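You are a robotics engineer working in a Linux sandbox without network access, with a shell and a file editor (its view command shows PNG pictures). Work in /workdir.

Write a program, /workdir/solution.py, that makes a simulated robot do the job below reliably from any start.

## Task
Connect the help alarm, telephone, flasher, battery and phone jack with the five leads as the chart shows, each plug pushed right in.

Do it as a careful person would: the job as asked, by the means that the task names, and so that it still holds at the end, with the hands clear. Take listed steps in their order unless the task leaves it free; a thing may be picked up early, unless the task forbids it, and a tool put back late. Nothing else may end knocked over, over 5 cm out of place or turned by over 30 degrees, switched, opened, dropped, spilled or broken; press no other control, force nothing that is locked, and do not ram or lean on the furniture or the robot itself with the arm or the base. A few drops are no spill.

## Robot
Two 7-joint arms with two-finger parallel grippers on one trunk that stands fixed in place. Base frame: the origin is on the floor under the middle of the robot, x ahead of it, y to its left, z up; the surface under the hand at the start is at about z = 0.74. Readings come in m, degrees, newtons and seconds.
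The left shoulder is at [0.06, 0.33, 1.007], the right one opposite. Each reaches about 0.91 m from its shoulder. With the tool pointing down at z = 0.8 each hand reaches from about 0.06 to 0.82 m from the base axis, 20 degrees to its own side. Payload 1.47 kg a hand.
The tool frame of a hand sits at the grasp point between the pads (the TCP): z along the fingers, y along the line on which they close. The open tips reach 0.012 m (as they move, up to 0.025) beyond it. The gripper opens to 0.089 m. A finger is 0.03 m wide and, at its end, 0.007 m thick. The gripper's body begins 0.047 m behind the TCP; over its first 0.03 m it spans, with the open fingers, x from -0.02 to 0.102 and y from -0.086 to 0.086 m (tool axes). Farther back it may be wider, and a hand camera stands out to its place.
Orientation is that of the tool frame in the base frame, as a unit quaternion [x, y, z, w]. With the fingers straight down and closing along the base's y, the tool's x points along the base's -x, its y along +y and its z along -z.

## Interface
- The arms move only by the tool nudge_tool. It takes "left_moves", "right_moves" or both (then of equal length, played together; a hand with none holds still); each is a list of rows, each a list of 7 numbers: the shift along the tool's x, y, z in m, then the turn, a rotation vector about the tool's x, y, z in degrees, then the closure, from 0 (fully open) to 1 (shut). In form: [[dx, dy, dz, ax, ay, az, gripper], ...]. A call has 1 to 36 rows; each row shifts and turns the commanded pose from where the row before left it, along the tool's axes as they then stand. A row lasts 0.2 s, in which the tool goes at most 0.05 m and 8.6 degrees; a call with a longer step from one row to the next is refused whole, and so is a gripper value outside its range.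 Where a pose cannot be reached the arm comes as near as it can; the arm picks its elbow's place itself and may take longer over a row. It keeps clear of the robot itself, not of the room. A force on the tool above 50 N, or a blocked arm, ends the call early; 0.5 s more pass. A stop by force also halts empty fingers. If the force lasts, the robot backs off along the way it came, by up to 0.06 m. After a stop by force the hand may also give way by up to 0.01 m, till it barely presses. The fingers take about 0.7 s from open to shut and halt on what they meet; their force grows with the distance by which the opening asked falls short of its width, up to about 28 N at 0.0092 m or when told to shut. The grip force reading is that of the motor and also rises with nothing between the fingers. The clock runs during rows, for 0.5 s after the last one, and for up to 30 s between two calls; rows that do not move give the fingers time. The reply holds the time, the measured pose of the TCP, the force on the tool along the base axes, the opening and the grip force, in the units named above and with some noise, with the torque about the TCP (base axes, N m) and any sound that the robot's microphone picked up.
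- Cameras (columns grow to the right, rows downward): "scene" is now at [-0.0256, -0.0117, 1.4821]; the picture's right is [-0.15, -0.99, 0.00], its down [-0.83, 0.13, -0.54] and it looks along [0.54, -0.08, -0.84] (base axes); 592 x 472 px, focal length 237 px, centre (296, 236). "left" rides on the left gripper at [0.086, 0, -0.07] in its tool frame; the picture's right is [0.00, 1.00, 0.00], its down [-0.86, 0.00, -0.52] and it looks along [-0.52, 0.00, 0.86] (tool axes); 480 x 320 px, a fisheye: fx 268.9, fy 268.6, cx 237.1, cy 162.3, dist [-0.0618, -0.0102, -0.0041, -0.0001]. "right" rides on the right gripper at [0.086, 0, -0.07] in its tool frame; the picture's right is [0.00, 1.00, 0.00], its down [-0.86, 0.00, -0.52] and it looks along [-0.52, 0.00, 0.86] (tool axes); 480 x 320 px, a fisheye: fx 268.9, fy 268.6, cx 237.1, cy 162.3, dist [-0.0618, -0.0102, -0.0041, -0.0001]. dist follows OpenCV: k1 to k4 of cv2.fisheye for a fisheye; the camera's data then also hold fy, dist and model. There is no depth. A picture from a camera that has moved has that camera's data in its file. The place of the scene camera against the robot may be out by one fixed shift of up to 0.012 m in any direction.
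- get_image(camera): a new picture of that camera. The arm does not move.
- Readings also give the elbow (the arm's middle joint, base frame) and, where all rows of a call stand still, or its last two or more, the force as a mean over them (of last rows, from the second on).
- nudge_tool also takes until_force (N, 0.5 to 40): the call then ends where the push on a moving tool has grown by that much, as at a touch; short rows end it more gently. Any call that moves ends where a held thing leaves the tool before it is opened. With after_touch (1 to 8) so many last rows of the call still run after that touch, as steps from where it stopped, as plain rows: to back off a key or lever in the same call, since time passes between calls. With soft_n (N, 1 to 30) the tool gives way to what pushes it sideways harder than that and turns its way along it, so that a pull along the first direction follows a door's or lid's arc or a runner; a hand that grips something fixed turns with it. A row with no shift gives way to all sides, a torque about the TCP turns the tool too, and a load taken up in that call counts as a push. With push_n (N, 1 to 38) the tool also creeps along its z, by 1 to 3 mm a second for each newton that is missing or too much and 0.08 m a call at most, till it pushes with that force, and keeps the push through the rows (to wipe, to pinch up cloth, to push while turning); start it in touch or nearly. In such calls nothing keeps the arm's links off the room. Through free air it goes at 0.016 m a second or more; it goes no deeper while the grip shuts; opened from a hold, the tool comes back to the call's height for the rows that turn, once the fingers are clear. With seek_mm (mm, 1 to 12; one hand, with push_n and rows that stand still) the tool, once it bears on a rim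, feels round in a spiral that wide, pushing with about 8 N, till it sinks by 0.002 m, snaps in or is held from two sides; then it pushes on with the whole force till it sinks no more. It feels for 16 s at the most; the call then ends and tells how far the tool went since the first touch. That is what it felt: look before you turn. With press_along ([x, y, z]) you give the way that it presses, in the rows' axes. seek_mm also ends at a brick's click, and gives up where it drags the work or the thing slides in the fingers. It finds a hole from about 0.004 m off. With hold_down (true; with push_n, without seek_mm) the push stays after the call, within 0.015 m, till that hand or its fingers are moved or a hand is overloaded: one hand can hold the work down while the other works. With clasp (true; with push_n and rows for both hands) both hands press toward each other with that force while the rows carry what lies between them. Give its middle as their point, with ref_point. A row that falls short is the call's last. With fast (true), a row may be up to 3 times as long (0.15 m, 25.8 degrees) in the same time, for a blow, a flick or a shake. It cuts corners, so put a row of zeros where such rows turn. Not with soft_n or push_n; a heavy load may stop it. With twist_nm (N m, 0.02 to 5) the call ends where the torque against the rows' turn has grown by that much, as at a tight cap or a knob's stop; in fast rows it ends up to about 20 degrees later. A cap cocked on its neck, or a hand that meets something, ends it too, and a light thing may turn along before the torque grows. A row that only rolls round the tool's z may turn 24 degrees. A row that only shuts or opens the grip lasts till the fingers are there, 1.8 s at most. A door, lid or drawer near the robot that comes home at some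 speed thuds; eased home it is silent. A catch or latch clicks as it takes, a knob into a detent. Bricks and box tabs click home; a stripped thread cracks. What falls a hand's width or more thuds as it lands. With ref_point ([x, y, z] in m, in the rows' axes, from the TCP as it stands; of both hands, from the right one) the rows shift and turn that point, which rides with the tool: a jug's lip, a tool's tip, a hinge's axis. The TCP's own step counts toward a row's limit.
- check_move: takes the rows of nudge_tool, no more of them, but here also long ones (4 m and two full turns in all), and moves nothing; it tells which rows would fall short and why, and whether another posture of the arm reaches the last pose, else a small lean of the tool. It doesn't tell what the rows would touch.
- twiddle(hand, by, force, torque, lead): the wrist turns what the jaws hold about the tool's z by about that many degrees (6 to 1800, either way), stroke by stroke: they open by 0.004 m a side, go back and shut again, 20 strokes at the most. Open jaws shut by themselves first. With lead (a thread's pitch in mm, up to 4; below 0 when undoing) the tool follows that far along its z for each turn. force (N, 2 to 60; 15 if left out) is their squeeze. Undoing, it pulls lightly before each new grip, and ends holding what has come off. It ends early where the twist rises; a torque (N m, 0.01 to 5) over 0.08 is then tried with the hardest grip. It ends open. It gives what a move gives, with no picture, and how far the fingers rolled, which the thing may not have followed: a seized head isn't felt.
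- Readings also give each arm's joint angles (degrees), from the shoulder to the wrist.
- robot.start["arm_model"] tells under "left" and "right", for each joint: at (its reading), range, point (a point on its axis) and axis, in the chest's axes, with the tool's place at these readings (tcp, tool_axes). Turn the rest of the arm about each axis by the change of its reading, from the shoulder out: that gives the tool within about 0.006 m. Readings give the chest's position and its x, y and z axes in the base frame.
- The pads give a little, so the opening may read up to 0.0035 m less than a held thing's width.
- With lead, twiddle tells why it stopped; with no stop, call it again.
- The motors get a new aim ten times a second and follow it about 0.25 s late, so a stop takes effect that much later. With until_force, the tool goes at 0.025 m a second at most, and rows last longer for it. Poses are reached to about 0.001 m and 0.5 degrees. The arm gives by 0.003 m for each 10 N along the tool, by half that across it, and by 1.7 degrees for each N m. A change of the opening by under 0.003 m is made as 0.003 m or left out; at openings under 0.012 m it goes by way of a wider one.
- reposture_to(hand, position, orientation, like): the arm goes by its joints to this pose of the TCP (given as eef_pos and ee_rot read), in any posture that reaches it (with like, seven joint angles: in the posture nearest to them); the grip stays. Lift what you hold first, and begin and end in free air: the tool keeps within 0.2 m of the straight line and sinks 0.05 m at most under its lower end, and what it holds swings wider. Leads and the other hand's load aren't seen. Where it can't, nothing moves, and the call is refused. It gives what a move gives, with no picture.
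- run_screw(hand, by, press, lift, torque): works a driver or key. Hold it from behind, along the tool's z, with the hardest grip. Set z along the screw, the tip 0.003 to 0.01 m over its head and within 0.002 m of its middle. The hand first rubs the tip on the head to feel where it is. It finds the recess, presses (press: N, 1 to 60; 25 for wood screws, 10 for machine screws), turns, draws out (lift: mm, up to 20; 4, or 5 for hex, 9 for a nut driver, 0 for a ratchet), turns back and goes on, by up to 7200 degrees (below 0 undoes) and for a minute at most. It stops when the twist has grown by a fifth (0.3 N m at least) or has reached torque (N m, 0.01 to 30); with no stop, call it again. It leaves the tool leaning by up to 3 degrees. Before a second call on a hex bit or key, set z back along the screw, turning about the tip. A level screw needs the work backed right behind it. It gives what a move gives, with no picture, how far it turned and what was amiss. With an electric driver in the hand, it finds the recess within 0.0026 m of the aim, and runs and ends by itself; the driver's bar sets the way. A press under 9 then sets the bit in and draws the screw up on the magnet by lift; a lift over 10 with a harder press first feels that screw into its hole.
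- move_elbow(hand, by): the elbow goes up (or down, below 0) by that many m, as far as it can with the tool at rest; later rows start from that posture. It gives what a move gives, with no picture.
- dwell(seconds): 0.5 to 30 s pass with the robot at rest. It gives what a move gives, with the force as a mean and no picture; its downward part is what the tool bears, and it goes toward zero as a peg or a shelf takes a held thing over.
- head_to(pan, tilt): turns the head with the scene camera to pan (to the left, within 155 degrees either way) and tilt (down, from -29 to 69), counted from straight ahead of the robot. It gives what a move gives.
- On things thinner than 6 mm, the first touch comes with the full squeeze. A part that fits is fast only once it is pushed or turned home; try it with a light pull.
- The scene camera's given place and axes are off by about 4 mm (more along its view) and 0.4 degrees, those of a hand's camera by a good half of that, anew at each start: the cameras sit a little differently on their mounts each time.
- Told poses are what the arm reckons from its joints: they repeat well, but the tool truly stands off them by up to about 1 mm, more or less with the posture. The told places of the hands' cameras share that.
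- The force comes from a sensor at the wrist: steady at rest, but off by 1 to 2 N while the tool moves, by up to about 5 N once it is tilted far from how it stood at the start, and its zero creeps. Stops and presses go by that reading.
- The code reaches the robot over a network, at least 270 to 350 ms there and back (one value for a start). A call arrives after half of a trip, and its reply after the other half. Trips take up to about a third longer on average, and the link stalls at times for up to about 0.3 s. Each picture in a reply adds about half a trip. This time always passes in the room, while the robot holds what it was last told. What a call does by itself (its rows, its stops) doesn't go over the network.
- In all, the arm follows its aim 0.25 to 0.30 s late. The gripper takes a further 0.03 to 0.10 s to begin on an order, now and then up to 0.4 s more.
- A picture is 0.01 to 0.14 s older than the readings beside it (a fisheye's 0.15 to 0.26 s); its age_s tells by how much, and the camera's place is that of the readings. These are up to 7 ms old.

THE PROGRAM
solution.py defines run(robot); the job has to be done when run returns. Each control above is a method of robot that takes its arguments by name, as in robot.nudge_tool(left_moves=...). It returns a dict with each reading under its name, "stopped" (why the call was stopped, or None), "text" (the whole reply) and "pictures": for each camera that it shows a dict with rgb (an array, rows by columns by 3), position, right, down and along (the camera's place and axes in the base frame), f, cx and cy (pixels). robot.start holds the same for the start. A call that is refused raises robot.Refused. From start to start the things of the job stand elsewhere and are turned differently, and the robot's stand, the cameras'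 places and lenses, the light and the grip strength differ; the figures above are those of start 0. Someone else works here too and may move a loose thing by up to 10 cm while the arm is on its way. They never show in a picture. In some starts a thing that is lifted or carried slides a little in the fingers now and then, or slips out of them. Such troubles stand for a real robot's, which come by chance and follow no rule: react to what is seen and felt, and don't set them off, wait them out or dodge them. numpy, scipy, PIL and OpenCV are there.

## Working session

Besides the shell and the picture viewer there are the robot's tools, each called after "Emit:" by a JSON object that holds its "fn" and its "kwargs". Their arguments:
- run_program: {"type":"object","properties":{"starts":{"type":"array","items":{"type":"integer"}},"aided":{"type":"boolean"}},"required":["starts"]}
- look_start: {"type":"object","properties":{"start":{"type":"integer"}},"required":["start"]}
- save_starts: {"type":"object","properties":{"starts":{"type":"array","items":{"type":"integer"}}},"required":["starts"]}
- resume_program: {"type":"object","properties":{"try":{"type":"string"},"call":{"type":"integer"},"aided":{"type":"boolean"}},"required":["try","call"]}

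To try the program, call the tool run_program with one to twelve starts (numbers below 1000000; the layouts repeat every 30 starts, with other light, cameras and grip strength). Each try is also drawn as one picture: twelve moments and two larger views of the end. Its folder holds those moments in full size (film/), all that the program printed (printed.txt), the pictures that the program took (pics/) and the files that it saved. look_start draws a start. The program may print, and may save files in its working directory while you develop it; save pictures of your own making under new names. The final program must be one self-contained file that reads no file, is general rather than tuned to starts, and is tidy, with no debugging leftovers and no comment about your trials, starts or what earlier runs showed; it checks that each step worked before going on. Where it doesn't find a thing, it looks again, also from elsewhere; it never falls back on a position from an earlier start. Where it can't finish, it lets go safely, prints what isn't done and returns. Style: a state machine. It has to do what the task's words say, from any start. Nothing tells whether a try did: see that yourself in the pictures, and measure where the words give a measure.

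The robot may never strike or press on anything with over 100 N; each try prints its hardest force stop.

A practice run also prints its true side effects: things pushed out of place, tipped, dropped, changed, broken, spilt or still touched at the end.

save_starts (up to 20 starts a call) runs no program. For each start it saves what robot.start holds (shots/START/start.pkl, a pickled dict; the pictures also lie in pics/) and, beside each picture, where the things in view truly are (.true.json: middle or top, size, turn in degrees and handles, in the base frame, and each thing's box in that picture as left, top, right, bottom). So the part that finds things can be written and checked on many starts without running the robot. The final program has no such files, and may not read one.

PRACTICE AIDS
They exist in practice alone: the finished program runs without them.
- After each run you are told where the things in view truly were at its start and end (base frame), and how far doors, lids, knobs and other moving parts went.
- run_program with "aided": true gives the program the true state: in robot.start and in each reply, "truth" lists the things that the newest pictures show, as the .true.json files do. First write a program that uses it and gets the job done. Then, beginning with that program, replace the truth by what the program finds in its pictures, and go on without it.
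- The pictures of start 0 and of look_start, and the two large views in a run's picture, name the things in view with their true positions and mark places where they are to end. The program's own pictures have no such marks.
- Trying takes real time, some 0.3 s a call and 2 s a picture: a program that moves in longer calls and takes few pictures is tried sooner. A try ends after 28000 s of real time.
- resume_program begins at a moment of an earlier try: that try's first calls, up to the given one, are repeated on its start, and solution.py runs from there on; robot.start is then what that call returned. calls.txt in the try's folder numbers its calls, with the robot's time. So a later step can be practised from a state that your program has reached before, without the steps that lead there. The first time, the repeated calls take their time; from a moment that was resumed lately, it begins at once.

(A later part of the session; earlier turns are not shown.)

```bash
cd /workdir && wc -l src/* && cat src/a_head.py && cat src/b_vision.py
```

```text
  159 src/a_head.py
  468 src/b_vision.py
  315 src/c_arm.py
  173 src/d_geo.py
  777 src/e_job.py
   56 src/z_debug.py
 1948 total
"""Wire up the help station: five leads, ten plugs, each pushed right into its socket.

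All poses are in the robot's base frame, in metres; angles are in degrees. A flat pose is
(x, y, yaw), where yaw is the way in which a plug points or is pushed into a device's face.
"""
from collections import Counter, namedtuple
from contextlib import suppress
from copy import copy
from dataclasses import dataclass
from enum import Enum, auto
from functools import lru_cache
from itertools import islice, product

import cv2
import numpy as np
from scipy.spatial.transform import Rotation

# --------------------------------------------------------------------------- the things

TABLE = 0.740
PLUG_AXIS = 0.0065      # height of a lying plug's axis over the table
SOCKET_AXIS = 0.036     # height of every socket over the table
BODY = 0.026            # length of a plug's body
BOOT = 0.023            # from a plug's middle back to where its cord begins
CORD = 0.41             # length of a lead's cord

Kind = namedtuple("Kind", "width nose hole keyed")
FLAT = Kind(width=0.015, nose=0.0125, hole=(0.013, 0.009), keyed=True)
PIN = Kind(width=0.013, nose=0.014, hole=(0.004, 0.004), keyed=False)
BARREL = Kind(width=0.013, nose=0.010, hole=(0.006, 0.006), keyed=False)

FIXED = np.inf

# Friction is the push (N) that a device takes before it slides.
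# Lettering is given by its width, foot and head; a mark on a device's top by its shade, its
# stretch forward and to the left of the face's middle, and its height. Holds are bare places
# on the top (forward, left), away from all controls, where a hand may hold the device down.
Socket = namedtuple("Socket", "side kind label")
Device = namedtuple("Device", "shade width depth height peak foot friction title labels mark sockets holds",
                    defaults=[()])
DEVICES = {
    "help alarm": Device(
        "pale", 0.216, 0.13, 0.081, 0.089, 0.005, 6.0, (0.081, 0.068, 0.0765), (0.0505, 0.059),
        ("red", (0.046, 0.084), (-0.060, -0.024), 0.089),
        {"LINE": Socket(0.078, FLAT, 0.025), "PHONE": Socket(0.026, FLAT, 0.038),
         "BELL": Socket(-0.026, PIN, 0.029), "POWER": Socket(-0.078, BARREL, 0.038)},
        [(0.102, -0.084), (0.098, 0.004), (0.095, 0.045), (0.095, 0.084)]),
    "battery": Device(
        "charcoal", 0.114, 0.16, 0.087, 0.087, 0.006, 19.0, (0.057, 0.0725, 0.082), (0.051, 0.059),
        ("pale", (0.060, 0.098), (-0.034, 0.034), 0.087),
        {"12 V": Socket(0.028, BARREL, 0.022), "5 V": Socket(-0.028, BARREL, 0.016)},
        [(0.105, -0.020), (0.105, 0.020), (0.055, 0.046)]),
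    "flasher": Device(
        "pale", 0.116, 0.09, 0.080, 0.145, 0.002, FIXED, (0.054, 0.066, 0.0745), (0.049, 0.057),
        ("orange", (0.030, 0.060), (-0.015, 0.015), 0.112),
        {"BELL": Socket(0.028, PIN, 0.029), "POWER": Socket(-0.028, BARREL, 0.038)}),
    "telephone": Device(
        "pale", 0.146, 0.15, 0.081, 0.109, 0.0055, 7.5, (0.074, 0.0665, 0.075), (0.0505, 0.059),
        ("keys", (0.045, 0.105), (-0.050, 0.006), 0.085),
        {"LINE": Socket(0.0, FLAT, 0.025)},
        [(0.139, -0.025), (0.014, -0.040), (0.014, -0.052)]),
    "phone jack": Device(
        "pale", 0.057, 0.05, 0.080, 0.080, 0.0025, FIXED, (0.049, 0.068, 0.0735), (0.049, 0.0575),
        ("wood", (0.062, 0.075), (-0.020, 0.020), 0.080),
        {"LINE": Socket(0.0, FLAT, 0.025)}),
}

# The chart: the two sockets (its ends) that each lead joins.
CHART = {
    "grey": (("phone jack", "LINE"), ("help alarm", "LINE")),
    "blue": (("help alarm", "PHONE"), ("telephone", "LINE")),
    "yellow": (("help alarm", "BELL"), ("flasher", "BELL")),
    "red": (("battery", "12 V"), ("help alarm", "POWER")),
    "black": (("battery", "5 V"), ("flasher", "POWER")),
}

# Shades are told by brightness, warmth and greenness against the table's wood (log ratios).
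# Each rule names one of these, a value that is not yet the shade and one that plainly is.
BRIGHT, WARM, GREEN = range(3)
SHADES = {
    "red": [(GREEN, -0.17, -0.42), (WARM, -0.60, -0.30)],
    "yellow": [(GREEN, 0.13, 0.37)],
    "blue": [(WARM, -0.75, -1.20)],
    "grey": [(WARM, -0.25, -0.55), (WARM, -1.25, -0.95), (BRIGHT, -0.15, 0.20)],
    "black": [(WARM, -0.15, -0.45), (WARM, -1.20, -0.90), (BRIGHT, 0.00, -0.30)],
    "orange": [(WARM, 0.25, 0.55), (GREEN, -0.25, -0.10), (GREEN, 0.35, 0.20)],
    "pale": [(WARM, -0.12, -0.28), (BRIGHT, -0.45, -0.10)],
    "charcoal": [(BRIGHT, -0.45, -0.80)],
    "sooty": [(BRIGHT, -0.15, -0.60), (WARM, -1.00, -0.70), (GREEN, -0.30, -0.15)],
}
# Warmth and greenness of each lead's plugs, for telling how much of a pixel a plug covers.
TINTS = {"red": (0.50, -0.54), "yellow": (0.64, 0.42), "blue": (-1.55, -0.12),
         "grey": (-0.66, -0.07), "black": (-0.56, -0.08)}
# Seen from close behind, a plug's tint seems to lie so far ahead of its body.
SEEMS_AHEAD = {"red": 0.0, "yellow": -0.0018, "blue": -0.0007, "grey": -0.0008, "black": 0.003}

UP = np.array([0.0, 0.0, 1.0])


def kind_of(colour):
    device, label = CHART[colour][0]
    return DEVICES[device].sockets[label].kind


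def socket_of(end):
    return DEVICES[end[0]].sockets[end[1]]


def far_end(colour, end):
    return CHART[colour][1 - CHART[colour].index(end)]


def ahead(yaw):
    return np.array([np.cos(np.radians(yaw)), np.sin(np.radians(yaw)), 0.0])


def leftward(yaw):
    return ahead(yaw + 90)


def wrap(angle):
    return (angle + 180) % 360 - 180


def place(poses, points):
    """Base coordinates of points (forward, left, height over the table) of things at flat poses."""
    poses, points = np.asarray(poses, float)[..., None, :], np.atleast_2d(points)
    cos, sin = np.cos(np.radians(poses[..., 2])), np.sin(np.radians(poses[..., 2]))
    x = poses[..., 0] + cos * points[:, 0] - sin * points[:, 1]
    y = poses[..., 1] + sin * points[:, 0] + cos * points[:, 1]
    return np.stack([x, y, np.broadcast_to(TABLE + points[:, 2], x.shape)], -1)


def spot(pose, forward=0.0, left=0.0, height=0.0):
    return place(pose, (forward, left, height))[0]


def around(pose, moves):
    """The flat poses that are so far forward, to the left and turned from one."""
    return np.column_stack([place(pose, moves)[:, :2], pose[2] + moves[:, 2]])


def local(pose, points):
    """Forward and left coordinates of points as seen from a flat pose."""
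    offset = np.asarray(points)[..., :2] - np.asarray(pose)[:2]
    return offset @ np.array([ahead(pose[2])[:2], leftward(pose[2])[:2]]).T


def lattice(*axes):
    return np.stack(np.meshgrid(*axes, indexing="ij"), -1).reshape(-1, len(axes)).astype(float)


def span(low, high, step):
    return np.linspace(low, high, max(2, int(round(abs(high - low) / step)) + 1))


def ramp(values, low, high):
    return np.clip((values - low) / (high - low), 0, 1)


# --------------------------------------------------------------------------- seeing

CAMERA_PLACE = np.array([0.0853, 0.0001, -0.0711])
CAMERA_AXES = np.array([[0, -0.8561, -0.5168], [1, 0, 0], [0, -0.5168, 0.8561]])

# Outline of an open finger in the tool frame (mm): ends of each edge, and a point inside it.
FINGER_EDGES = [
    ((10.9, 44.4, 9.7), (-10.5, 44.4, 9.6), 8), ((-14.0, 44.4, 5.0), (-14.0, 44.4, -20.8), 10),
    ((15, 53.0, -11.4), (15, 53.1, -25.6), 7), ((15, 52.1, 5.9), (15, 52.1, -3.3), 4),
    ((15, 47.0, 9.9), (15, 49.5, 9.7), 3), ((15, 63.2, -43.0), (15, 67.3, -47.2), 4),
    ((15, 56.5, -30.9), (15, 58.5, -31.2), 3),
]
FINGER_MIDDLE = (6, 44.4, -8)
LINK_MIDDLE = (15, 56, -44)


def fisheye(picture, rays):
    """Pixels at which a hand camera sees rays given in its own axes."""
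    radius = np.hypot(rays[..., 0], rays[..., 1]) + 1e-9
    angle = np.minimum(np.arctan2(radius, rays[..., 2]), 1.35)
    square = angle * angle
    k1, k2, k3, k4 = picture["dist"]
    scale = angle * (1 + square * (k1 + square * (k2 + square * (k3 + square * k4)))) / radius
    return np.stack([picture["cx"] + picture["f"] * scale * rays[..., 0],
                     picture["cy"] + picture["fy"] * scale * rays[..., 1]], -1)


def sample(image, pixels):
    """Values of a float image at an array (rows, columns, 2) of pixels; zero outside it."""
    pixels = pixels.astype(np.float32)
    return np.vstack([cv2.remap(image, pixels[i:i + 20000], None, cv2.INTER_LINEAR)
                      for i in range(0, len(pixels), 20000)])


def blur(image, sigma):
    return cv2.GaussianBlur(image.astype(np.float32), (0, 0), sigma)


def camera_mount(picture):
    """Where the camera truly sits in the tool frame, from the outline of the open fingers."""
    def pixels(points):
        return fisheye(picture, (points - CAMERA_PLACE) @ CAMERA_AXES)

    points, normals = [], []
    for start, end, count in FINGER_EDGES:
        for mirror in np.array([[1e-3, 1e-3, 1e-3], [1e-3, -1e-3, 1e-3]]):
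            edge = np.linspace(start, end, count) * mirror
            along = pixels(edge[-1]) - pixels(edge[0])
            normal = along[::-1] * [1, -1] / np.linalg.norm(along)
            inside = pixels(mirror * (LINK_MIDDLE if start[2] < -30 else FINGER_MIDDLE))
            points.append(edge)
            normals += [normal * np.sign((pixels(edge).mean(0) - inside) @ normal)] * count
    points, normals = np.vstack(points), np.array(normals)
    grey = blur(np.sqrt(picture["rgb"].mean(2)), 1.0)
    best = np.zeros(4)      # the camera's shift, and how far blur has swollen the outline
    for step, reach in ((1e-3, 11), (4e-4, 2), (1.5e-4, 2), (5e-5, 2)):
        steps = np.arange(-reach, reach + 1) * step
        tries = best + lattice(steps, steps, steps, steps * 1000 if reach == 2 else [0])
        outline = pixels(points - tries[:, None, :3]) + normals * tries[:, None, 3:]
        contrast = sample(grey, outline + 1.5 * normals) - sample(grey, outline - 1.5 * normals)
        scores = np.tanh(contrast / 4).mean(1)
        best = tries[scores.argmax()]
    return CAMERA_PLACE + best[:3], scores.max()


def finger_reach(opening):
    """How far the finger tips stand beyond the TCP."""
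    return np.interp(opening, [0.03, 0.053, 0.072, 0.089], [0.025, 0.022, 0.018, 0.012])


class View:
    """A hand camera's picture with its true place, turned into maps that patterns are read from."""

    def __init__(self, picture, tcp, mount, opening):
        self.picture = picture
        self.axes = np.array([picture["right"], picture["down"], picture["along"]], float).T
        tool = self.axes @ CAMERA_AXES.T
        self.position = tcp + tool @ mount
        rows, columns = np.indices(picture["rgb"].shape[:2])
        self.seen = (np.hypot(columns - picture["cx"], rows - picture["cy"]) < 243).astype(np.float32)
        tip, half = finger_reach(opening), opening / 2
        for side in (-1, 1):
            pad = lattice([-0.016, 0.016], [half - 0.0005, half + 0.010], [tip - 0.04, tip])
            link = np.vstack([lattice([-0.016, 0.016], [half + 0.001, half + 0.020], [tip - 0.039]),
                              lattice([-0.016, 0.020], [0.008 + half / 2, 0.050 + half / 1.5], [-0.047])])
            for part in (pad, link):
                self.hide(tcp + (part * [1, side, 1]) @ tool.T)
        self.tone = self.against_wood()
        self.maps = {}

    def against_wood(self):
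        """Brightness, warmth and greenness of each pixel against those of the wood near it."""
        red, green, blue = np.log(blur(self.picture["rgb"], 0.7) + 4).transpose(2, 0, 1)
        tone = np.dstack([(red + green + blue) / 3, red - blue, green - (red + blue) / 2])
        wood = np.array([4.3, 0.73, 0.08])
        for reach in ((1.2, 0.28, 0.09), (0.8, 0.15, 0.06), (0.8, 0.15, 0.06)):
            bare = (np.abs(tone - wood) < reach).all(2) & (self.seen > 0)
            if bare.any():
                wood = np.median(tone[bare], 0)
        near = (blur(tone * bare[..., None], 18) + 0.03 * wood) / (blur(bare, 18) + 0.03)[..., None]
        return (tone - near).astype(np.float32)

    def project(self, points):
        return fisheye(self.picture, (points - self.position) @ self.axes)

    def sharpness(self, points):
        """1 for points near the camera and the picture's middle, falling to 0 where small things blur."""
        radius = np.linalg.norm(self.project(points) - (self.picture["cx"], self.picture["cy"]), axis=-1)
        return ramp(radius, 215, 130) * ramp(np.linalg.norm(points - self.position, axis=-1), 0.55, 0.33)

    def hide(self, corners):
        """Leave out what the convex body with these corners covers."""
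        ends = np.array([(a, b) for a in corners for b in corners])
        edges = np.linspace(ends[:, 0], ends[:, 1], 7).reshape(-1, 3)
        if (((edges - self.position) @ self.axes)[:, 2] > 0).any():
            cv2.fillConvexPoly(self.seen, cv2.convexHull(np.round(self.project(edges)).astype(np.int32)), 0)

    def without(self, colours):
        """The same view with the cords of some colours painted over by what lies beside them."""
        cords = blur(np.max([0 * self.seen, *map(self.map, colours)], 0) > 0.4, 1.0) > 0.15
        paint = ~cords * self.seen
        beside = blur(self.tone * paint[..., None], 2.2) / (blur(paint, 2.2) + 1e-3)[..., None]
        painted = copy(self)
        painted.tone, painted.maps = np.where(cords[..., None], beside, self.tone), {"not wood": self.map("not wood")}
        return painted

    def map(self, name):
        """For each pixel, how well (0 to 1) it answers to the name."""
        if name not in self.maps:
            self.maps[name] = self.make_map(name).astype(np.float32)
        return self.maps[name]

    def make_map(self, name):
        if name.startswith("not "):
            return 1 - self.map(name[4:])
        if name in SHADES:
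            return np.prod([ramp(self.tone[..., part], *limits) for part, *limits in SHADES[name]], 0)
        if name == "wood":
            bright, warm, green = self.tone.transpose(2, 0, 1)
            tint = np.maximum(np.hypot(warm, 1.5 * green), -warm - 0.4 * bright)
            return ramp(tint, 0.38, 0.12) * ramp(bright, -1.0, -0.55)
        if name.endswith(" tint"):
            full = np.array(TINTS[name[:-5]]) * (1, 1.5)
            tint = self.tone[..., 1:] * (1, 1.5)
            share = tint @ full / (full @ full)
            return ramp(share, 0.15, 0.85) * ramp(np.linalg.norm(tint - share[..., None] * full, axis=2), 0.6, 0.3)
        if name.endswith(" cord"):
            return cv2.morphologyEx(self.map(name[:-5]), cv2.MORPH_OPEN, np.ones((3, 3)))
        if name == "keys":
            return ramp(blur(self.map("dark print"), 5), 0.08, 0.25) * self.map("not wood")
        grey = blur(self.picture["rgb"].mean(2), 0.7)
        disc = cv2.getStructuringElement(cv2.MORPH_ELLIPSE, (19, 19))
        if name == "dark print":
            ground = cv2.morphologyEx(grey, cv2.MORPH_CLOSE, disc)
            return ramp((ground - grey) / (ground + 10), 0.04, 0.6)
< truncated lines 324-351 >
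...- finding devices

def on_face(sides, heights):
    return lattice([0], sides, heights)


def oval(side, width, height, square):
    """Points on an outline round a socket's middle."""
    angles = np.radians(np.arange(0, 360, 22.5))
    rim = np.column_stack([np.cos(angles), np.sin(angles)])
    if square:
        rim /= np.abs(rim).max(1, keepdims=True)
    rim = rim * (width / 2, height / 2) + (side, SOCKET_AXIS)
    return np.column_stack([np.zeros(len(rim)), rim])


def socket_pattern(device, sockets, weight):
    """Dark holes in a light face, or light rings on a dark one."""
    def outlines(*margins):
        return np.vstack([oval(s.side, s.kind.hole[0] + 2 * m, s.kind.hole[1] + 2 * m, s.kind.keyed)
                          for s in sockets for m in margins])

    if device.shade == "charcoal":
        return [("light print", outlines(0.0006), 2 * weight),
                ("light print", outlines(-0.002, 0.003), -2 * weight)]
    return [("dark print", outlines(-0.0007), weight), ("dark print", outlines(0.0012), -weight)]


def face_pattern(device, margin, taken=()):
    """A device's front: its colour over the wood, its lettering and its free sockets."""
    ink = "light print" if device.shade == "charcoal" else "dark print"
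    half = device.width / 2 - margin - 0.002
    sides = span(-half, half, device.width / 24)
    words = [(0.0, *device.title)] + [(s.side, s.label, *device.labels) for s in device.sockets.values()]
    letters, borders = [], []
    for side, width, foot, head in words:
        across = span(side - width / 2 + 0.001, side + width / 2 - 0.001, 0.002 + margin / 2)
        upright = span(foot + 0.001, head - 0.001, 0.003)
        letters.append(on_face(across, upright))
        borders += [on_face(across, [foot - 0.003]), on_face(across[::2], [head + 0.003]),
                    on_face([side - width / 2 - 0.003, side + width / 2 + 0.003], np.repeat(upright, 2))]
    pattern = [("wood", on_face(sides, [device.foot - margin]), 0.5),
               ("not wood", on_face(sides, [device.foot + margin]), 0.5),
               (ink, np.vstack(letters), 1.5), (ink, np.vstack(borders), -1.5)]
    free = [socket for label, socket in device.sockets.items() if label not in taken]
    return pattern + (socket_pattern(device, free, 1.0) if free else [])


def block_pattern(device):
    """A face of the right shade and width that stands on the wood, with the device's mark on top."""
    half = device.width / 2
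    sides = np.linspace(-half + 0.006, half - 0.006, 8)
    shade, forward, left, height = device.mark
    return [("wood", on_face(sides, [-0.012]), 0.5),
            (device.shade, on_face(sides, [0.014, 0.026, 0.063]), 1.0),
            ("wood", on_face([-half - 0.011, half + 0.011], [0.0, 0.008]), 0.3),
            (shade, lattice(np.linspace(*forward, 3), np.linspace(*left, 4), [height]), 0.7)]


def box(pose, forward, left, height):
    return place(pose, lattice(forward, left, height))


def device_box(name, pose, margin=0.0):
    device = DEVICES[name]
    half = device.width / 2 + margin + (0.018 if device.friction == FIXED else 0)
    return box(pose, [-margin, device.depth], [-half, half], [0, device.height])


def fit_face(view, name, pose, taken=(), needed=0.7):
    """The exact pose of a face that is known to within a centimetre, and the fit's score."""
    device = DEVICES[name]
    pose, _ = view.refine(face_pattern(device, 0.005, taken), pose, [(0.003, 2.5, 4), (0.0015, 1.2, 2)], needed)
    return view.refine(face_pattern(device, 0.002, taken), pose,
                       [(0.0008, 0.6, 3), (0.0003, 0.3, 2), (0.00012, 0.12, 2)], needed)


def rated_face(view, name, pose, taken=()):
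    """Like fit_face, with a score for the whole device (about 3 or more if it is plainly there)."""
    device = DEVICES[name]
    pose, score = fit_face(view, name, pose, taken)
    no_holes = 0.4 if len(taken) == len(device.sockets) else 0.0
    return pose, 0.7 * score + no_holes + view.score(block_pattern(device), pose[None])[0]


def find_face(view, name, taken=()):
    """Search a whole view for a device's face; gives its pose and its score."""
    device = DEVICES[name]
    cells = lattice(span(0.30, 0.95, 0.006), span(-0.70, 0.70, 0.007), [0])
    scores = view.score([("wood", on_face([-0.01, 0.01], [-0.012]), 0.5),
                         (device.shade, on_face([-0.012, 0.012], [0.014, 0.026]), 0.5)], cells)
    cells = cells[np.argsort(-scores)[:2000]]
    poses = (cells[:, None] + lattice([0], [0], span(-56, 56, 7))).reshape(-1, 3)
    scores = view.score(block_pattern(device), poses)
    finds = []
    for _ in range(3):
        guess = poses[scores.argmax()]
        scores[np.linalg.norm(poses[:, :2] - guess[:2], axis=1) < 0.015] = -1
        finds.append(rated_face(view, name, guess, taken))
    return max(finds, key=lambda find: find[1])


def row_of(faces):
    """The middle of the row of devices, whose ends are fixed to the table."""
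    left, right = faces["phone jack"], faces["flasher"]
    return np.array([*(left + right)[:2] / 2, np.degrees(np.arctan2(right[0] - left[0], left[1] - right[1]))])


def sight_socket(view, name, label, face, taken):
    """A face's pose from close by, set sideways by the one hole; the score is that of the hole."""
    device = DEVICES[name]
    pattern = face_pattern(device, 0.002, taken) + socket_pattern(device, [device.sockets[label]], 1.0)
    face, _ = view.refine(pattern, face, [(0.001, 0, 7), (0.0003, 0, 2), (0.00012, 0, 2)], 0.35)
    moves = lattice(span(-0.002, 0.002, 0.0002), span(-0.002, 0.002, 0.0001), [0])
    scores = view.score(socket_pattern(device, [device.sockets[label]], 1.0), around(face, moves), 0.5)
    best = moves[scores >= scores.max() - 0.1 * abs(scores.max())].mean(0)
    note("hole", best * 1000)
    return np.array([*spot(face, 0, best[1])[:2], face[2]]), scores.max()


# --------------------------------------------------------------------------- finding plugs

def on_plug(forward, left):
    return lattice(forward, left, [PLUG_AXIS])


def plug_pattern(colour):
    """A thick stretch of the lead's colour with the thin boot and cord on one end only."""
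    other = "not " + colour
    cord = lattice(span(-0.044, -0.026, 0.003), [0], [0.004])
    beyond = span(0.020, 0.030, 0.005) + (0.011 if colour == "grey" else 0)
    return [(colour, on_plug(span(-0.011, 0.011, 0.0037), [-0.004, 0, 0.004]), 0.30),
            (colour, on_plug([-0.021, -0.017], [0]), 0.08),
            ("not wood", cord, 0.14),
            (other, on_plug(span(-0.010, 0.010, 0.005), [-0.013, 0.013]), 0.18),
            (other, on_plug([-0.030, -0.025, -0.020], [-0.0075, 0.0075]), 0.12),
            (other, on_plug(beyond, [-0.003, 0, 0.003]), 0.10),
            ("wood", on_plug([-0.03, 0, 0.03], [-0.022, 0.022]), 0.08)]


def outline_pattern(colour, view, pose):
    """Points just inside and just outside the outline that a plug's body shows in this view."""
    kind = kind_of(colour)
    slope = np.abs(local(pose, view.position)) / (view.position[2] - TABLE - PLUG_AXIS)
    end = BODY / 2 + PLUG_AXIS * slope[0] * (1 if kind.keyed else 0.6)
    half = kind.width / 2 + PLUG_AXIS * slope[1] if kind.keyed else PLUG_AXIS * np.hypot(1, slope[1])

    def ring(margin):
        points = [on_plug(span(-0.011, 0.011, 0.002), [-half - margin, half + margin]),
                  on_plug([-end - margin] * 3, [-0.0055, 0.0055]),
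                  on_plug(span(-0.024, -0.018, 0.002), [-0.003 - margin, 0.003 + margin])]
        if colour != "grey":
            points.append(on_plug([end + margin], span(-0.005, 0.005, 0.002)))
        return np.vstack(points)

    return [(f"{colour} tint", ring(-0.001), 0.5), (f"not {colour} tint", ring(0.001), 0.5)]


def colour_share(view, colour, pose):
    """How much of a plug's body at this pose shows its colour."""
    return view.score([(colour, on_plug(span(-0.010, 0.010, 0.002), [-0.0035, 0, 0.0035]), 1.0)], pose[None], 0.8)[0]


def plug_score(view, colour, pose):
    """From 0 to 1: how surely a plug of this colour lies at the pose."""
    def share(name, forward, left):
        return view.score([(name, on_plug(forward, left), 1.0)], pose[None], 0.8)[0]

    flanks = share(f"{colour} tint", span(-0.010, 0.010, 0.002), [-0.0045, 0.0045])
    thick = min(colour_share(view, colour, pose) + 0.1, flanks)
    corded = share("not wood", span(-0.034, -0.024, 0.002), [0])
    beside = [on_plug(span(-0.04, 0.01, 0.01), side * span(0.018, 0.04, 0.007)) for side in (-1, 1)]
    wood, seen = view.read("wood", np.array([place(pose, points) for points in beside]))
    on_table = (wood + 0.4 * (1 - seen)).mean(1).min()
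    gates = ramp(thick, 0.4, 0.75) * ramp(corded, 0.1, 0.5) * ramp(on_table, 0.1, 0.4)
    return gates * view.score(plug_pattern(colour), pose[None], 0.9)[0]


def likely(yaw):
    """A plug that seems to point back at the robot has more often a cord lying across its nose."""
    return 1 - 0.2 * ramp(np.abs(wrap(yaw)), 100, 140)


def fit_outline(view, colour, pose):
    """The exact pose of a plug that is known to within a few millimetres."""
    levels = [(0.0012, 3, 3), (0.0005, 1.2, 2), (0.0002, 0.5, 2)]
    return view.refine(outline_pattern(colour, view, pose), pose, levels)[0]


def find_plugs(view, colour):
    """Poses of the plugs of a colour that lie in a view, each with its score, the best first."""
    xs, ys = span(0.15, 0.90, 0.003), span(-0.70, 0.70, 0.003)
    cells = lattice(xs, ys, [TABLE + PLUG_AXIS]).reshape(len(xs), len(ys), 3)
    thick = blur(view.read(colour, cells)[0], 1.3) * ramp(blur(view.read("wood", cells)[0], 6), 0.1, 0.4)
    thick *= view.sharpness(cells) > 0
    found, own_cord = [], [(f"{colour} tint", lattice(span(-0.040, -0.028, 0.003), [0], [0.004]), 0.12)]
    for _ in range(7):
        row, column = np.unravel_index(thick.argmax(), thick.shape)
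        if thick[row, column] < 0.4:
            break
        cv2.circle(thick, (int(column), int(row)), 5, 0, -1)
        steps = span(-0.012, 0.012, 0.003)
        poses = lattice(xs[row] + steps, ys[column] + steps, np.arange(-180, 180, 12))
        scores = view.score(plug_pattern(colour) + own_cord, poses, 0.9) * likely(poses[:, 2])
        pose = fit_outline(view, colour, poses[scores.argmax()])
        trust = likely(pose[2]) * (0.8 + 0.2 * view.sharpness(spot(pose)))
        found.append((pose, trust * plug_score(view, colour, pose)))
    return apart(found)


def apart(found):
    """The best of each group of finds (pose, score, ...) that are the same plug."""
    kept = []
    for find in sorted(found, key=lambda find: -find[1]):
        if all((np.abs(local(other[0], find[0])) > (0.03, 0.009)).any() for other in kept):
            kept.append(find)
    return kept


def spot_plugs(view, colour, hanging):
    """Like find_plugs, but also finds those over which the cords of other leads hang."""
    covered = find_plugs(view.without(hanging), colour) if hanging else []
    return apart(find_plugs(view, colour)
                 + [(pose, 0.92 * score) for pose, score in covered if colour_share(view, colour, pose) > 0.3])


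def sight_plug(view, colour, plug):
    """The pose of a plug that lies between the open fingers, and how plain its outline is (0 to 1)."""
    kind, pattern = kind_of(colour), []
    for name, way in ((f"{colour} tint", -1), (f"not {colour} tint", 1)):
        out = way * span(0.0005, 0.002, 0.00075)
        flanks = on_plug(span(-0.010, 0.010, 0.005), np.outer([-1, 1], kind.width / 2 + out).ravel())
        heel = lattice(-BODY / 2 - 3 * out, [-0.0058, 0.0058], [0 if kind.keyed else 0.003])
        across = [-0.0066, 0.0066] if colour == "grey" else [-0.002, 0, 0.002]
        brow = lattice(BODY / 2 + 2.5 * out, across, [2 * PLUG_AXIS])
        pattern += [(name, flanks, 0.25), (name, heel, 0.125), (name, brow, 0.125)]
    poses = around(plug, lattice(span(-0.030, 0.016, 0.002), span(-0.010, 0.010, 0.001), span(-16, 16, 8)))
    pose, score = view.refine(pattern, poses[view.score(pattern, poses).argmax()], [(0.0006, 3, 2), (0.0003, 1.5, 2)])
    return np.array([*spot(pose, -SEEMS_AHEAD[colour])[:2], pose[2]]), score


def follow_cord(view, colour, plug):
    """Flat poses along the cord behind a plug, 4 mm apart, and how much of its colour each shows."""
    tracks, shown, scores = np.array([[[*spot(plug, -BOOT)[:2], plug[2]]]]), np.ones((1, 1)), np.zeros(1)
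    turns = np.array([-10, -5, 0, 5, 10])
    for _ in range(24):
        places = place(tracks[:, -1], [0.003 * UP - 0.004 * ahead(turn) for turn in turns])
        tint = view.read("sooty" if colour == "black" else f"{colour} tint", places)[0]
        gains = scores[:, None] + tint + 0.3 * view.read("not wood", places)[0] - 0.002 * turns ** 2
        kept, turn = np.unravel_index(np.argsort(-gains, axis=None)[:300], gains.shape)
        steps = np.column_stack([places[kept, turn, :2], tracks[kept, -1, 2] + turns[turn]])
        tracks, scores = np.hstack([tracks[kept], steps[:, None]]), gains[kept, turn]
        shown = np.column_stack([shown[kept], tint[kept, turn]])
    return tracks[0], shown[0]


def bareness(views, poses):
    """For each pose, the share of plain wood where a plug and the fingers would be, in the best view."""
    zone = lattice(span(-0.050, 0.034, 0.003), span(-0.030, 0.030, 0.003), [0.002, 0.028])
    return np.max([view.read("wood", place(poses, zone))[0].mean(1)
                   * ramp(view.sharpness(place(poses, (0, 0, 0))[:, 0]), 0.1, 0.4) for view in views], 0)


def clutter(view, colour, plug, grip):
    """How many square millimetres of other things lie under the fingers of a grip or hang in their way.

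    To fingers that stay high, little matters but a cord that would pass between them.
    """
    front, outer = BODY / 2 - SET_BACK + grip.along, grip.opening / 2 + 0.008
    zone = lattice(span(front - 0.031, front + 0.002, 0.001), span(-outer, outer, 0.001), [0.003])
    own = np.interp(zone[:, 0], [-0.026, -0.017, -0.015, 0.021, 0.023], [0.0055, 0.007, 0.0105, 0.0105, 0])
    under = (view.read("not wood", place(plug[None], zone[np.abs(zone[:, 1]) >= own]))[0] > 0.6).sum()
    levels = place(plug, zone) + lattice([0], [0], [0.005, 0.017, 0.029])[:, None]
    over = sum((view.read(f"{other} cord", levels)[0] > 0.6).sum(0) for other in CHART if other != colour) / 5
    if grip in HIGH_GRIPS:
        return 0.1 * (under + over.sum()) + 4 * over[np.abs(zone[:, 1]) < 0.005].sum()
    return under + over.sum()


def filled(views, face, socket):
    """From 0 to 1: how plainly a plug's boot and cord stick out of a socket; 1 if no view shows the place."""
    sides = socket.side + span(-0.008, 0.008, 0.001)
    points = place(face[None], lattice(span(-0.044, -0.034, 0.002), sides, [SOCKET_AXIS]))
    reads = [view.read("not wood", points) for view in views if view.sharpness(points).min() > 0.3]
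    return max((values.reshape(6, -1).max(1).mean() for values, seen in reads if seen.min() > 0.9), default=1.0)
```

```bash
cd /workdir && sed -n 160,196p src/b_vision.py; cat src/c_arm.py
```

```text
    def read(self, name, points):
        """The map's values at rows of points, and how far each point is in sight."""
        pixels = self.project(points)
        seen = sample(self.seen, pixels)
        return sample(self.map(name), pixels) * seen, seen

    def score(self, pattern, poses, needed=0.7):
        """How well a pattern fits at each pose; a part of it that is mostly out of sight counts less."""
        total = 0
        for name, points, weight in pattern:
            values, seen = self.read(name, place(poses, points))
            total = total + weight * values.sum(1) / np.maximum(seen.sum(1), needed * len(points))
        return total

    def refine(self, pattern, pose, levels, needed=0.7):
        """Climb to the best fit near a pose; each level gives a shift, a turn and their multiples."""
        for shift, turn, count in levels:
            steps = np.arange(-count, count + 1)
            poses = around(pose, lattice(steps * shift, steps * shift, np.unique(steps * turn)))
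            scores = self.score(pattern, poses, needed)
            pose = poses[scores.argmax()]
        return pose, scores.max()


# --------------------------------------------------------------------------- finding devices

def on_face(sides, heights):
    return lattice([0], sides, heights)


def oval(side, width, height, square):
    """Points on an outline round a socket's middle."""
    angles = np.radians(np.arange(0, 360, 22.5))
    rim = np.column_stack([np.cos(angles), np.sin(angles)])
    if square:
        rim /= np.abs(rim).max(1, keepdims=True)
    rim = rim * (width / 2, height / 2) + (side, SOCKET_AXIS)

# --------------------------------------------------------------------------- the arms

Pose = namedtuple("Pose", "position axes")

FULL_OPENING = 0.089
ENTRY = 0.97            # height of the TCP at which an arm may change its posture
OVER = 0.92             # height of the TCP at which a hand passes over everything on the table
MOST_STRAIN = 0.030     # how far a pressing hand may lag behind its aim
LOWEST_WRIST = 0.93
LOWEST_ELBOW = 1.02
ELBOW_IN = 0.125        # an elbow stays this far from the middle
ELBOW_OUT = 0.62        # and this near to it
ELBOW_LEFT = 0.51       # nor does it go further left of the row's middle; there is a wall
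HAND_OUT = {1: (0.46, 0.40, 0.33), -1: (0.60, 0.50, 0.40)}      # how far aside of that middle a hand may wait
JOINT_ROOM = np.array([10, 10, 10, 5, 10, 10, 13])      # degrees kept from each joint's limits
ELBOW, WRIST = 3, 5     # among the joints
ELBOW_UP_JOINTS = np.radians([0, -15, 0, 135, 0, 45, 0])

# The middles of the gripper's body, the camera and the wrist in the tool frame; those of two arms stay so far apart.
CORE = np.vstack([lattice([0], [-0.02, 0.02], [-0.07, -0.10]), (0.07, 0, -0.085),
                  lattice([0], [0], span(-0.25, -0.10, 0.015))])
CORES_APART = 0.086
FOREARMS_APART = 0.176


class Setback(Exception):
    """A step did not work out; the job goes on from a fresh look at the table."""


def tool_pose(position, yaw, pitch):
    """Fingers down and tipped forward by the pitch, with the camera behind them looking ahead."""
    axes = Rotation.from_euler("ZY", [yaw, 180 - pitch], degrees=True).as_matrix()
    return Pose(np.array(position, float), axes)


def shifted(pose, shift):
    return Pose(pose.position + shift, pose.axes)


def turned(pose, centre, spin):
    turn = Rotation.from_rotvec(spin, degrees=True).as_matrix()
    return Pose(centre + turn @ (pose.position - centre), turn @ pose.axes)


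def at_height(pose, height):
    return shifted(pose, UP * (height - pose.position[2]))


def trace(poses, shift, turn):
    """The poses after the first along straight stretches, at most a shift and a turn apart."""
    steps = []
    for start, end in zip(poses, poses[1:]):
        way = end.position - start.position
        spin = Rotation.from_matrix(end.axes @ start.axes.T).as_rotvec()
        count = int(np.ceil(max(np.linalg.norm(way) / shift, np.degrees(np.linalg.norm(spin)) / turn, 1e-6)))
        steps += [Pose(start.position + way * part, Rotation.from_rotvec(spin * part).as_matrix() @ start.axes)
                  for part in np.arange(1, count + 1) / count]
    return steps


def hand_core(pose):
    return pose.position + CORE @ pose.axes.T


def keep_apart(first, second, least=CORES_APART):
    return np.linalg.norm(first[:, None] - second, axis=2).min() > least


def arms_pass(first, second):
    """Whether two arms stay clear of each other, given the points that their forearms and hands pass."""
    return keep_apart(first[0], second[0], FOREARMS_APART) and keep_apart(np.vstack(first), np.vstack(second))


class Chain:
    """An arm's kinematics, for many postures at once (rows of joint angles in radians)."""

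    def __init__(self, model, chest, side):
        self.zero, self.limits = np.radians(model["at"]), np.radians(model["range"])
        self.points, self.tcp = np.array(model["point"]) + chest, np.array(model["tcp"]) + chest
        self.axes = np.array(model["axis"]) / np.linalg.norm(model["axis"], axis=1, keepdims=True)
        self.tool, self.side = np.array(model["tool_axes"]).T, side
        self.row = np.array([0.0, -0.11, 0.0])      # until the row is found, the wall is taken to be near

    def forward(self, joints):
        """The tool's position and axes, the Jacobian and the places of the joints."""
        turn, shift = np.tile(np.eye(3), (len(joints), 1, 1)), np.zeros((len(joints), 3))
        points, axes = [], []
        for point, axis, angles in zip(self.points, self.axes, (joints - self.zero).T):
            points.append(turn @ point + shift)
            axes.append(turn @ axis)
            turn = turn @ Rotation.from_rotvec(angles[:, None] * axis).as_matrix()
            shift = points[-1] - turn @ point
        position = turn @ self.tcp + shift
        jacobian = np.stack([np.hstack([np.cross(a, position - p), a]) for a, p in zip(axes, points)], -1)
        return position, turn @ self.tool, jacobian, points

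    def solve(self, joints, pose, rounds=2):
        """The nearest postures that reach a pose, as the arm itself would come to them."""
        for _ in range(rounds):
            position, axes, jacobian, _ = self.forward(joints)
            spin = Rotation.from_matrix(pose.axes @ axes.transpose(0, 2, 1)).as_rotvec()
            error = np.hstack([pose.position - position, spin])[..., None]
            across = jacobian.transpose(0, 2, 1)
            change = (across @ np.linalg.solve(jacobian @ across + 2e-5 * np.eye(6), error))[..., 0]
            joints = joints + change / np.maximum(1, np.abs(change).max(1, keepdims=True) / 0.4)
        return joints

    def postures(self, pose):
        """Postures that reach a pose, in order from the elbow swung one way to the other."""
        reach = pose.position - self.points[0]
        joints = ELBOW_UP_JOINTS[None] - np.arctan2(reach[1], reach[0]) * np.eye(7)[0]
        position, axes, _, _ = self.forward(joints)
        joints[0, 6] -= Rotation.from_matrix(axes[0].T @ pose.axes).as_rotvec()[2]
        for step in trace([Pose(position[0], self.forward(joints)[1][0]), pose], 0.06, 15):
            joints = self.solve(joints, step)
        found, joints, way = [joints[0]], np.repeat(joints, 2, 0), np.outer([1, -1], np.eye(7)[0])
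        for _ in range(20):
            free = np.linalg.svd(self.forward(joints)[2])[2][:, -1]
            way = free * np.sign((free * way).sum(1, keepdims=True))
            joints = self.solve(joints + 0.16 * way, pose)
            found = [joints[0], *found, joints[1]]
        return np.array(found)

    def follow(self, joints, route):
        """The joint angles passed on a route from each posture, and whether the arm can go that way."""
        passed, able = [], np.ones(len(joints), bool)
        for pose in [route[0]] + trace(route, 0.04, 12):
            joints = self.solve(joints, pose)
            position, _, _, points = self.forward(joints)
            elbow, out = points[ELBOW], self.side * points[ELBOW][:, 1]
            able &= (np.linalg.norm(position - pose.position, axis=1) < 0.001) \
                & (elbow[:, 2] > LOWEST_ELBOW) & (points[WRIST][:, 2] > LOWEST_WRIST) \
                & (ELBOW_IN < out) & (out < ELBOW_OUT) & (local(self.row, elbow)[:, 1] < ELBOW_LEFT)
            passed.append(joints)
        return np.array(passed), able

    def swept(self, joints, route):
        """Points that the middle of the forearm passes on a route from a posture, and those of the hand."""
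        position, axes, _, points = self.forward(self.follow(joints[None], route)[0][:, 0])
        return np.vstack(np.linspace(points[ELBOW], points[WRIST], 16)), \
            np.vstack([hand_core(pose) for pose in map(Pose, position, axes)])

    def room(self, passed):
        """How many degrees each joint keeps from its limits."""
        return np.degrees(np.minimum(passed - self.limits[:, 0], self.limits[:, 1] - passed).min(0))

    def plan(self, route):
        """The posture in which to begin a route so that no joint nears a limit, and its cost."""
        passed, able = self.follow(self.postures(route[-1]), route[::-1])
        able[1:-1] &= able[:-2] & able[2:]
        passed[..., 6] -= 2 * np.pi * np.round((passed[..., 6].min(0) + passed[..., 6].max(0)) / (4 * np.pi))
        room = self.room(passed)
        cost = 3 * (ramp(room, 30, 0) ** 2).sum(1) + np.abs(np.linspace(-1, 1, len(able)))
        cost[~able | (room < JOINT_ROOM).any(1)] = np.inf
        return passed[-1, cost.argmin()], cost.min()


class Rig:
    """The robot, with the newest readings that it gave and whether it has heard a plug snap in."""

    def __init__(self, robot):
        self.robot, self.readings, self.snapped = robot, robot.start, False
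        self.left, self.right = Arm(self, "left"), Arm(self, "right")
        self.arms = (self.left, self.right)

    def call(self, control, **arguments):
        try:
            reply = getattr(self.robot, control)(**arguments)
        except self.robot.Refused as refusal:
            raise Setback(f"{control} was refused: {refusal}") from refusal
        if "left_eef_pos" in reply:
            self.readings = reply
        self.snapped |= "snap" in str(reply.get("heard", ""))
        return reply

    def play(self, rows, **options):
        """Run rows for one or both arms, in as many calls as they take, or until one is stopped."""
        length = max(len(own) for own in rows.values())
        rows = {arm: own + [arm.still()] * (length - len(own)) for arm, own in rows.items()}
        for first in range(0, length, 36):
            reply = self.call("nudge_tool", **options,
                              **{f"{arm.name}_moves": own[first:first + 36] for arm, own in rows.items()})
            if reply["stopped"]:
                break
        return reply

    def in_turn(self):
        """The arms in the order in which they can go back to their own sides."""
        return sorted(self.arms, key=lambda arm: arm.side * arm.pose.position[1])

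    def other(self, arm):
        return self.right if arm is self.left else self.left


class Arm:
    """One arm with its gripper and camera."""

    def __init__(self, rig, name):
        self.rig, self.name, self.side = rig, name, 1 if name == "left" else -1
        self.chain = Chain(rig.readings["arm_model"][name], np.array(rig.readings["chest position"]), self.side)
        self.closure, self.strain = 0.0, np.zeros(3)
        self.mount, self.mount_score = CAMERA_PLACE, 0.0

    def reading(self, key):
        return np.array(self.rig.readings[f"{self.name}_{key}"], float)

    @property
    def pose(self):
        return Pose(self.reading("eef_pos"), Rotation.from_quat(self.reading("ee_rot")).as_matrix())

    @property
    def joints(self):
        return np.radians(self.reading("joint angles"))

    @property
    def opening(self):
        return float(self.reading("width"))

    @property
    def force(self):
        return self.reading("mean force" if f"{self.name}_mean force" in self.rig.readings else "contact_force")

    @property
    def torque(self):
        return self.reading("wrist_torque")

    def still(self):
        return [0.0] * 6 + [self.closure]

    def rows(self, waypoints, step=0.04):
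        poses = [self.pose] + trace([self.pose, *waypoints], step, 8)
        return [[*map(float, a.axes.T @ (b.position - a.position)),
                 *map(float, Rotation.from_matrix(a.axes.T @ b.axes).as_rotvec(degrees=True)), self.closure]
                for a, b in zip(poses, poses[1:])]

    def move(self, *waypoints, step=0.04, **options):
        """Go through the waypoints and come to rest, or stop early on the way."""
        return self.rig.play({self: self.rows(waypoints, step) + [self.still()] * 2}, **options)

    def go(self, *waypoints, step=0.04, **options):
        """Like move, but the last waypoint has to be reached."""
        reply = self.move(*waypoints, step=step, **options)
        self.confirm(waypoints[-1], reply)

    def confirm(self, pose, reply):
        askew = Rotation.from_matrix(self.pose.axes.T @ pose.axes).magnitude()
        if reply["stopped"] or np.linalg.norm(self.pose.position - pose.position) > 0.006 or askew > 0.05:
            raise Setback(f"the {self.name} hand did not get where it was sent ({reply['stopped']})")

    def nudge(self, shift, step=0.04, **options):
        return self.move(shifted(self.pose, shift), step=step, **options)

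    def press(self, shift, step=0.004):
        """Shift the hand's aim against something; says whether the arm has strength to spare."""
        before = self.pose.position
        stopped = self.nudge(shift, step=step)["stopped"]
        self.strain = np.zeros(3) if stopped else self.strain + shift - (self.pose.position - before)
        return not stopped and np.linalg.norm(self.strain) < MOST_STRAIN

    def relax(self):
        if self.strain.any():
            self.nudge(-self.strain, step=0.008)
            self.strain = np.zeros(3)

    def give(self, force):
        """Roughly how far the hand yields to a force; it does so most by a swing about the shoulder."""
        out = (self.pose.position - self.chain.points[0]) * (1, 1, 0)
        soft = 0.57 * out / np.linalg.norm(out) + 0.82 * UP
        return 0.00025 * force + 0.0008 * soft * (soft @ force)

    def aim_fingers(self, opening):
        """Ask for an opening; the fingers go there during the next move."""
        self.closure = float(np.clip(1 - opening / FULL_OPENING, 0, 1))

    def set_fingers(self, opening):
        self.aim_fingers(opening)
        self.rig.play({self: [self.still()] * 3})

    def can_follow(self, route):
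        """Whether the arm can go along a route from its present posture."""
        passed, able = self.chain.follow(self.joints[None], [self.pose, *route])
        return able[0] and (self.chain.room(passed) > JOINT_ROOM - 3).all()

    def rise(self, **options):
        """Go up clear of the table, and towards the shoulder if the arm is stretched; says if nothing stopped it."""
        if self.pose.position[2] > ENTRY - 0.015:
            return True
        reach = (self.pose.position - self.chain.points[0]) * (1, 1, 0)
        back = reach * min(0, 0.62 / np.linalg.norm(reach) - 1)
        return not self.move(at_height(self.pose, max(self.pose.position[2], OVER - 0.03)),
                             at_height(shifted(self.pose, back), ENTRY), **options)["stopped"]

    def enter(self, pose, joints):
        """Rise, then take up a pose in a planned posture."""
        self.rise()
        reply = self.rig.call("reposture_to", hand=self.name, position=pose.position.tolist(),
                              orientation=Rotation.from_matrix(pose.axes).as_quat().tolist(),
                              like=np.degrees(joints).tolist())
        self.confirm(pose, reply)

    def retire(self):
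        """Go back in front of the arm's own shoulder, if there is a way."""
        pose = tool_pose((0.38, self.side * 0.27, ENTRY + 0.06), 0, 0)
        with suppress(Setback):
            self.enter(pose, self.chain.plan([pose])[0])

    def look(self, calibrate=False):
        picture = self.rig.call("get_image", camera=self.name)["pictures"][self.name]
        if calibrate and self.opening > FULL_OPENING - 0.001:
            mount, score = camera_mount(picture)
            if score > self.mount_score:
                self.mount, self.mount_score = mount, score
        return View(picture, self.pose.position, self.mount, self.opening)
```

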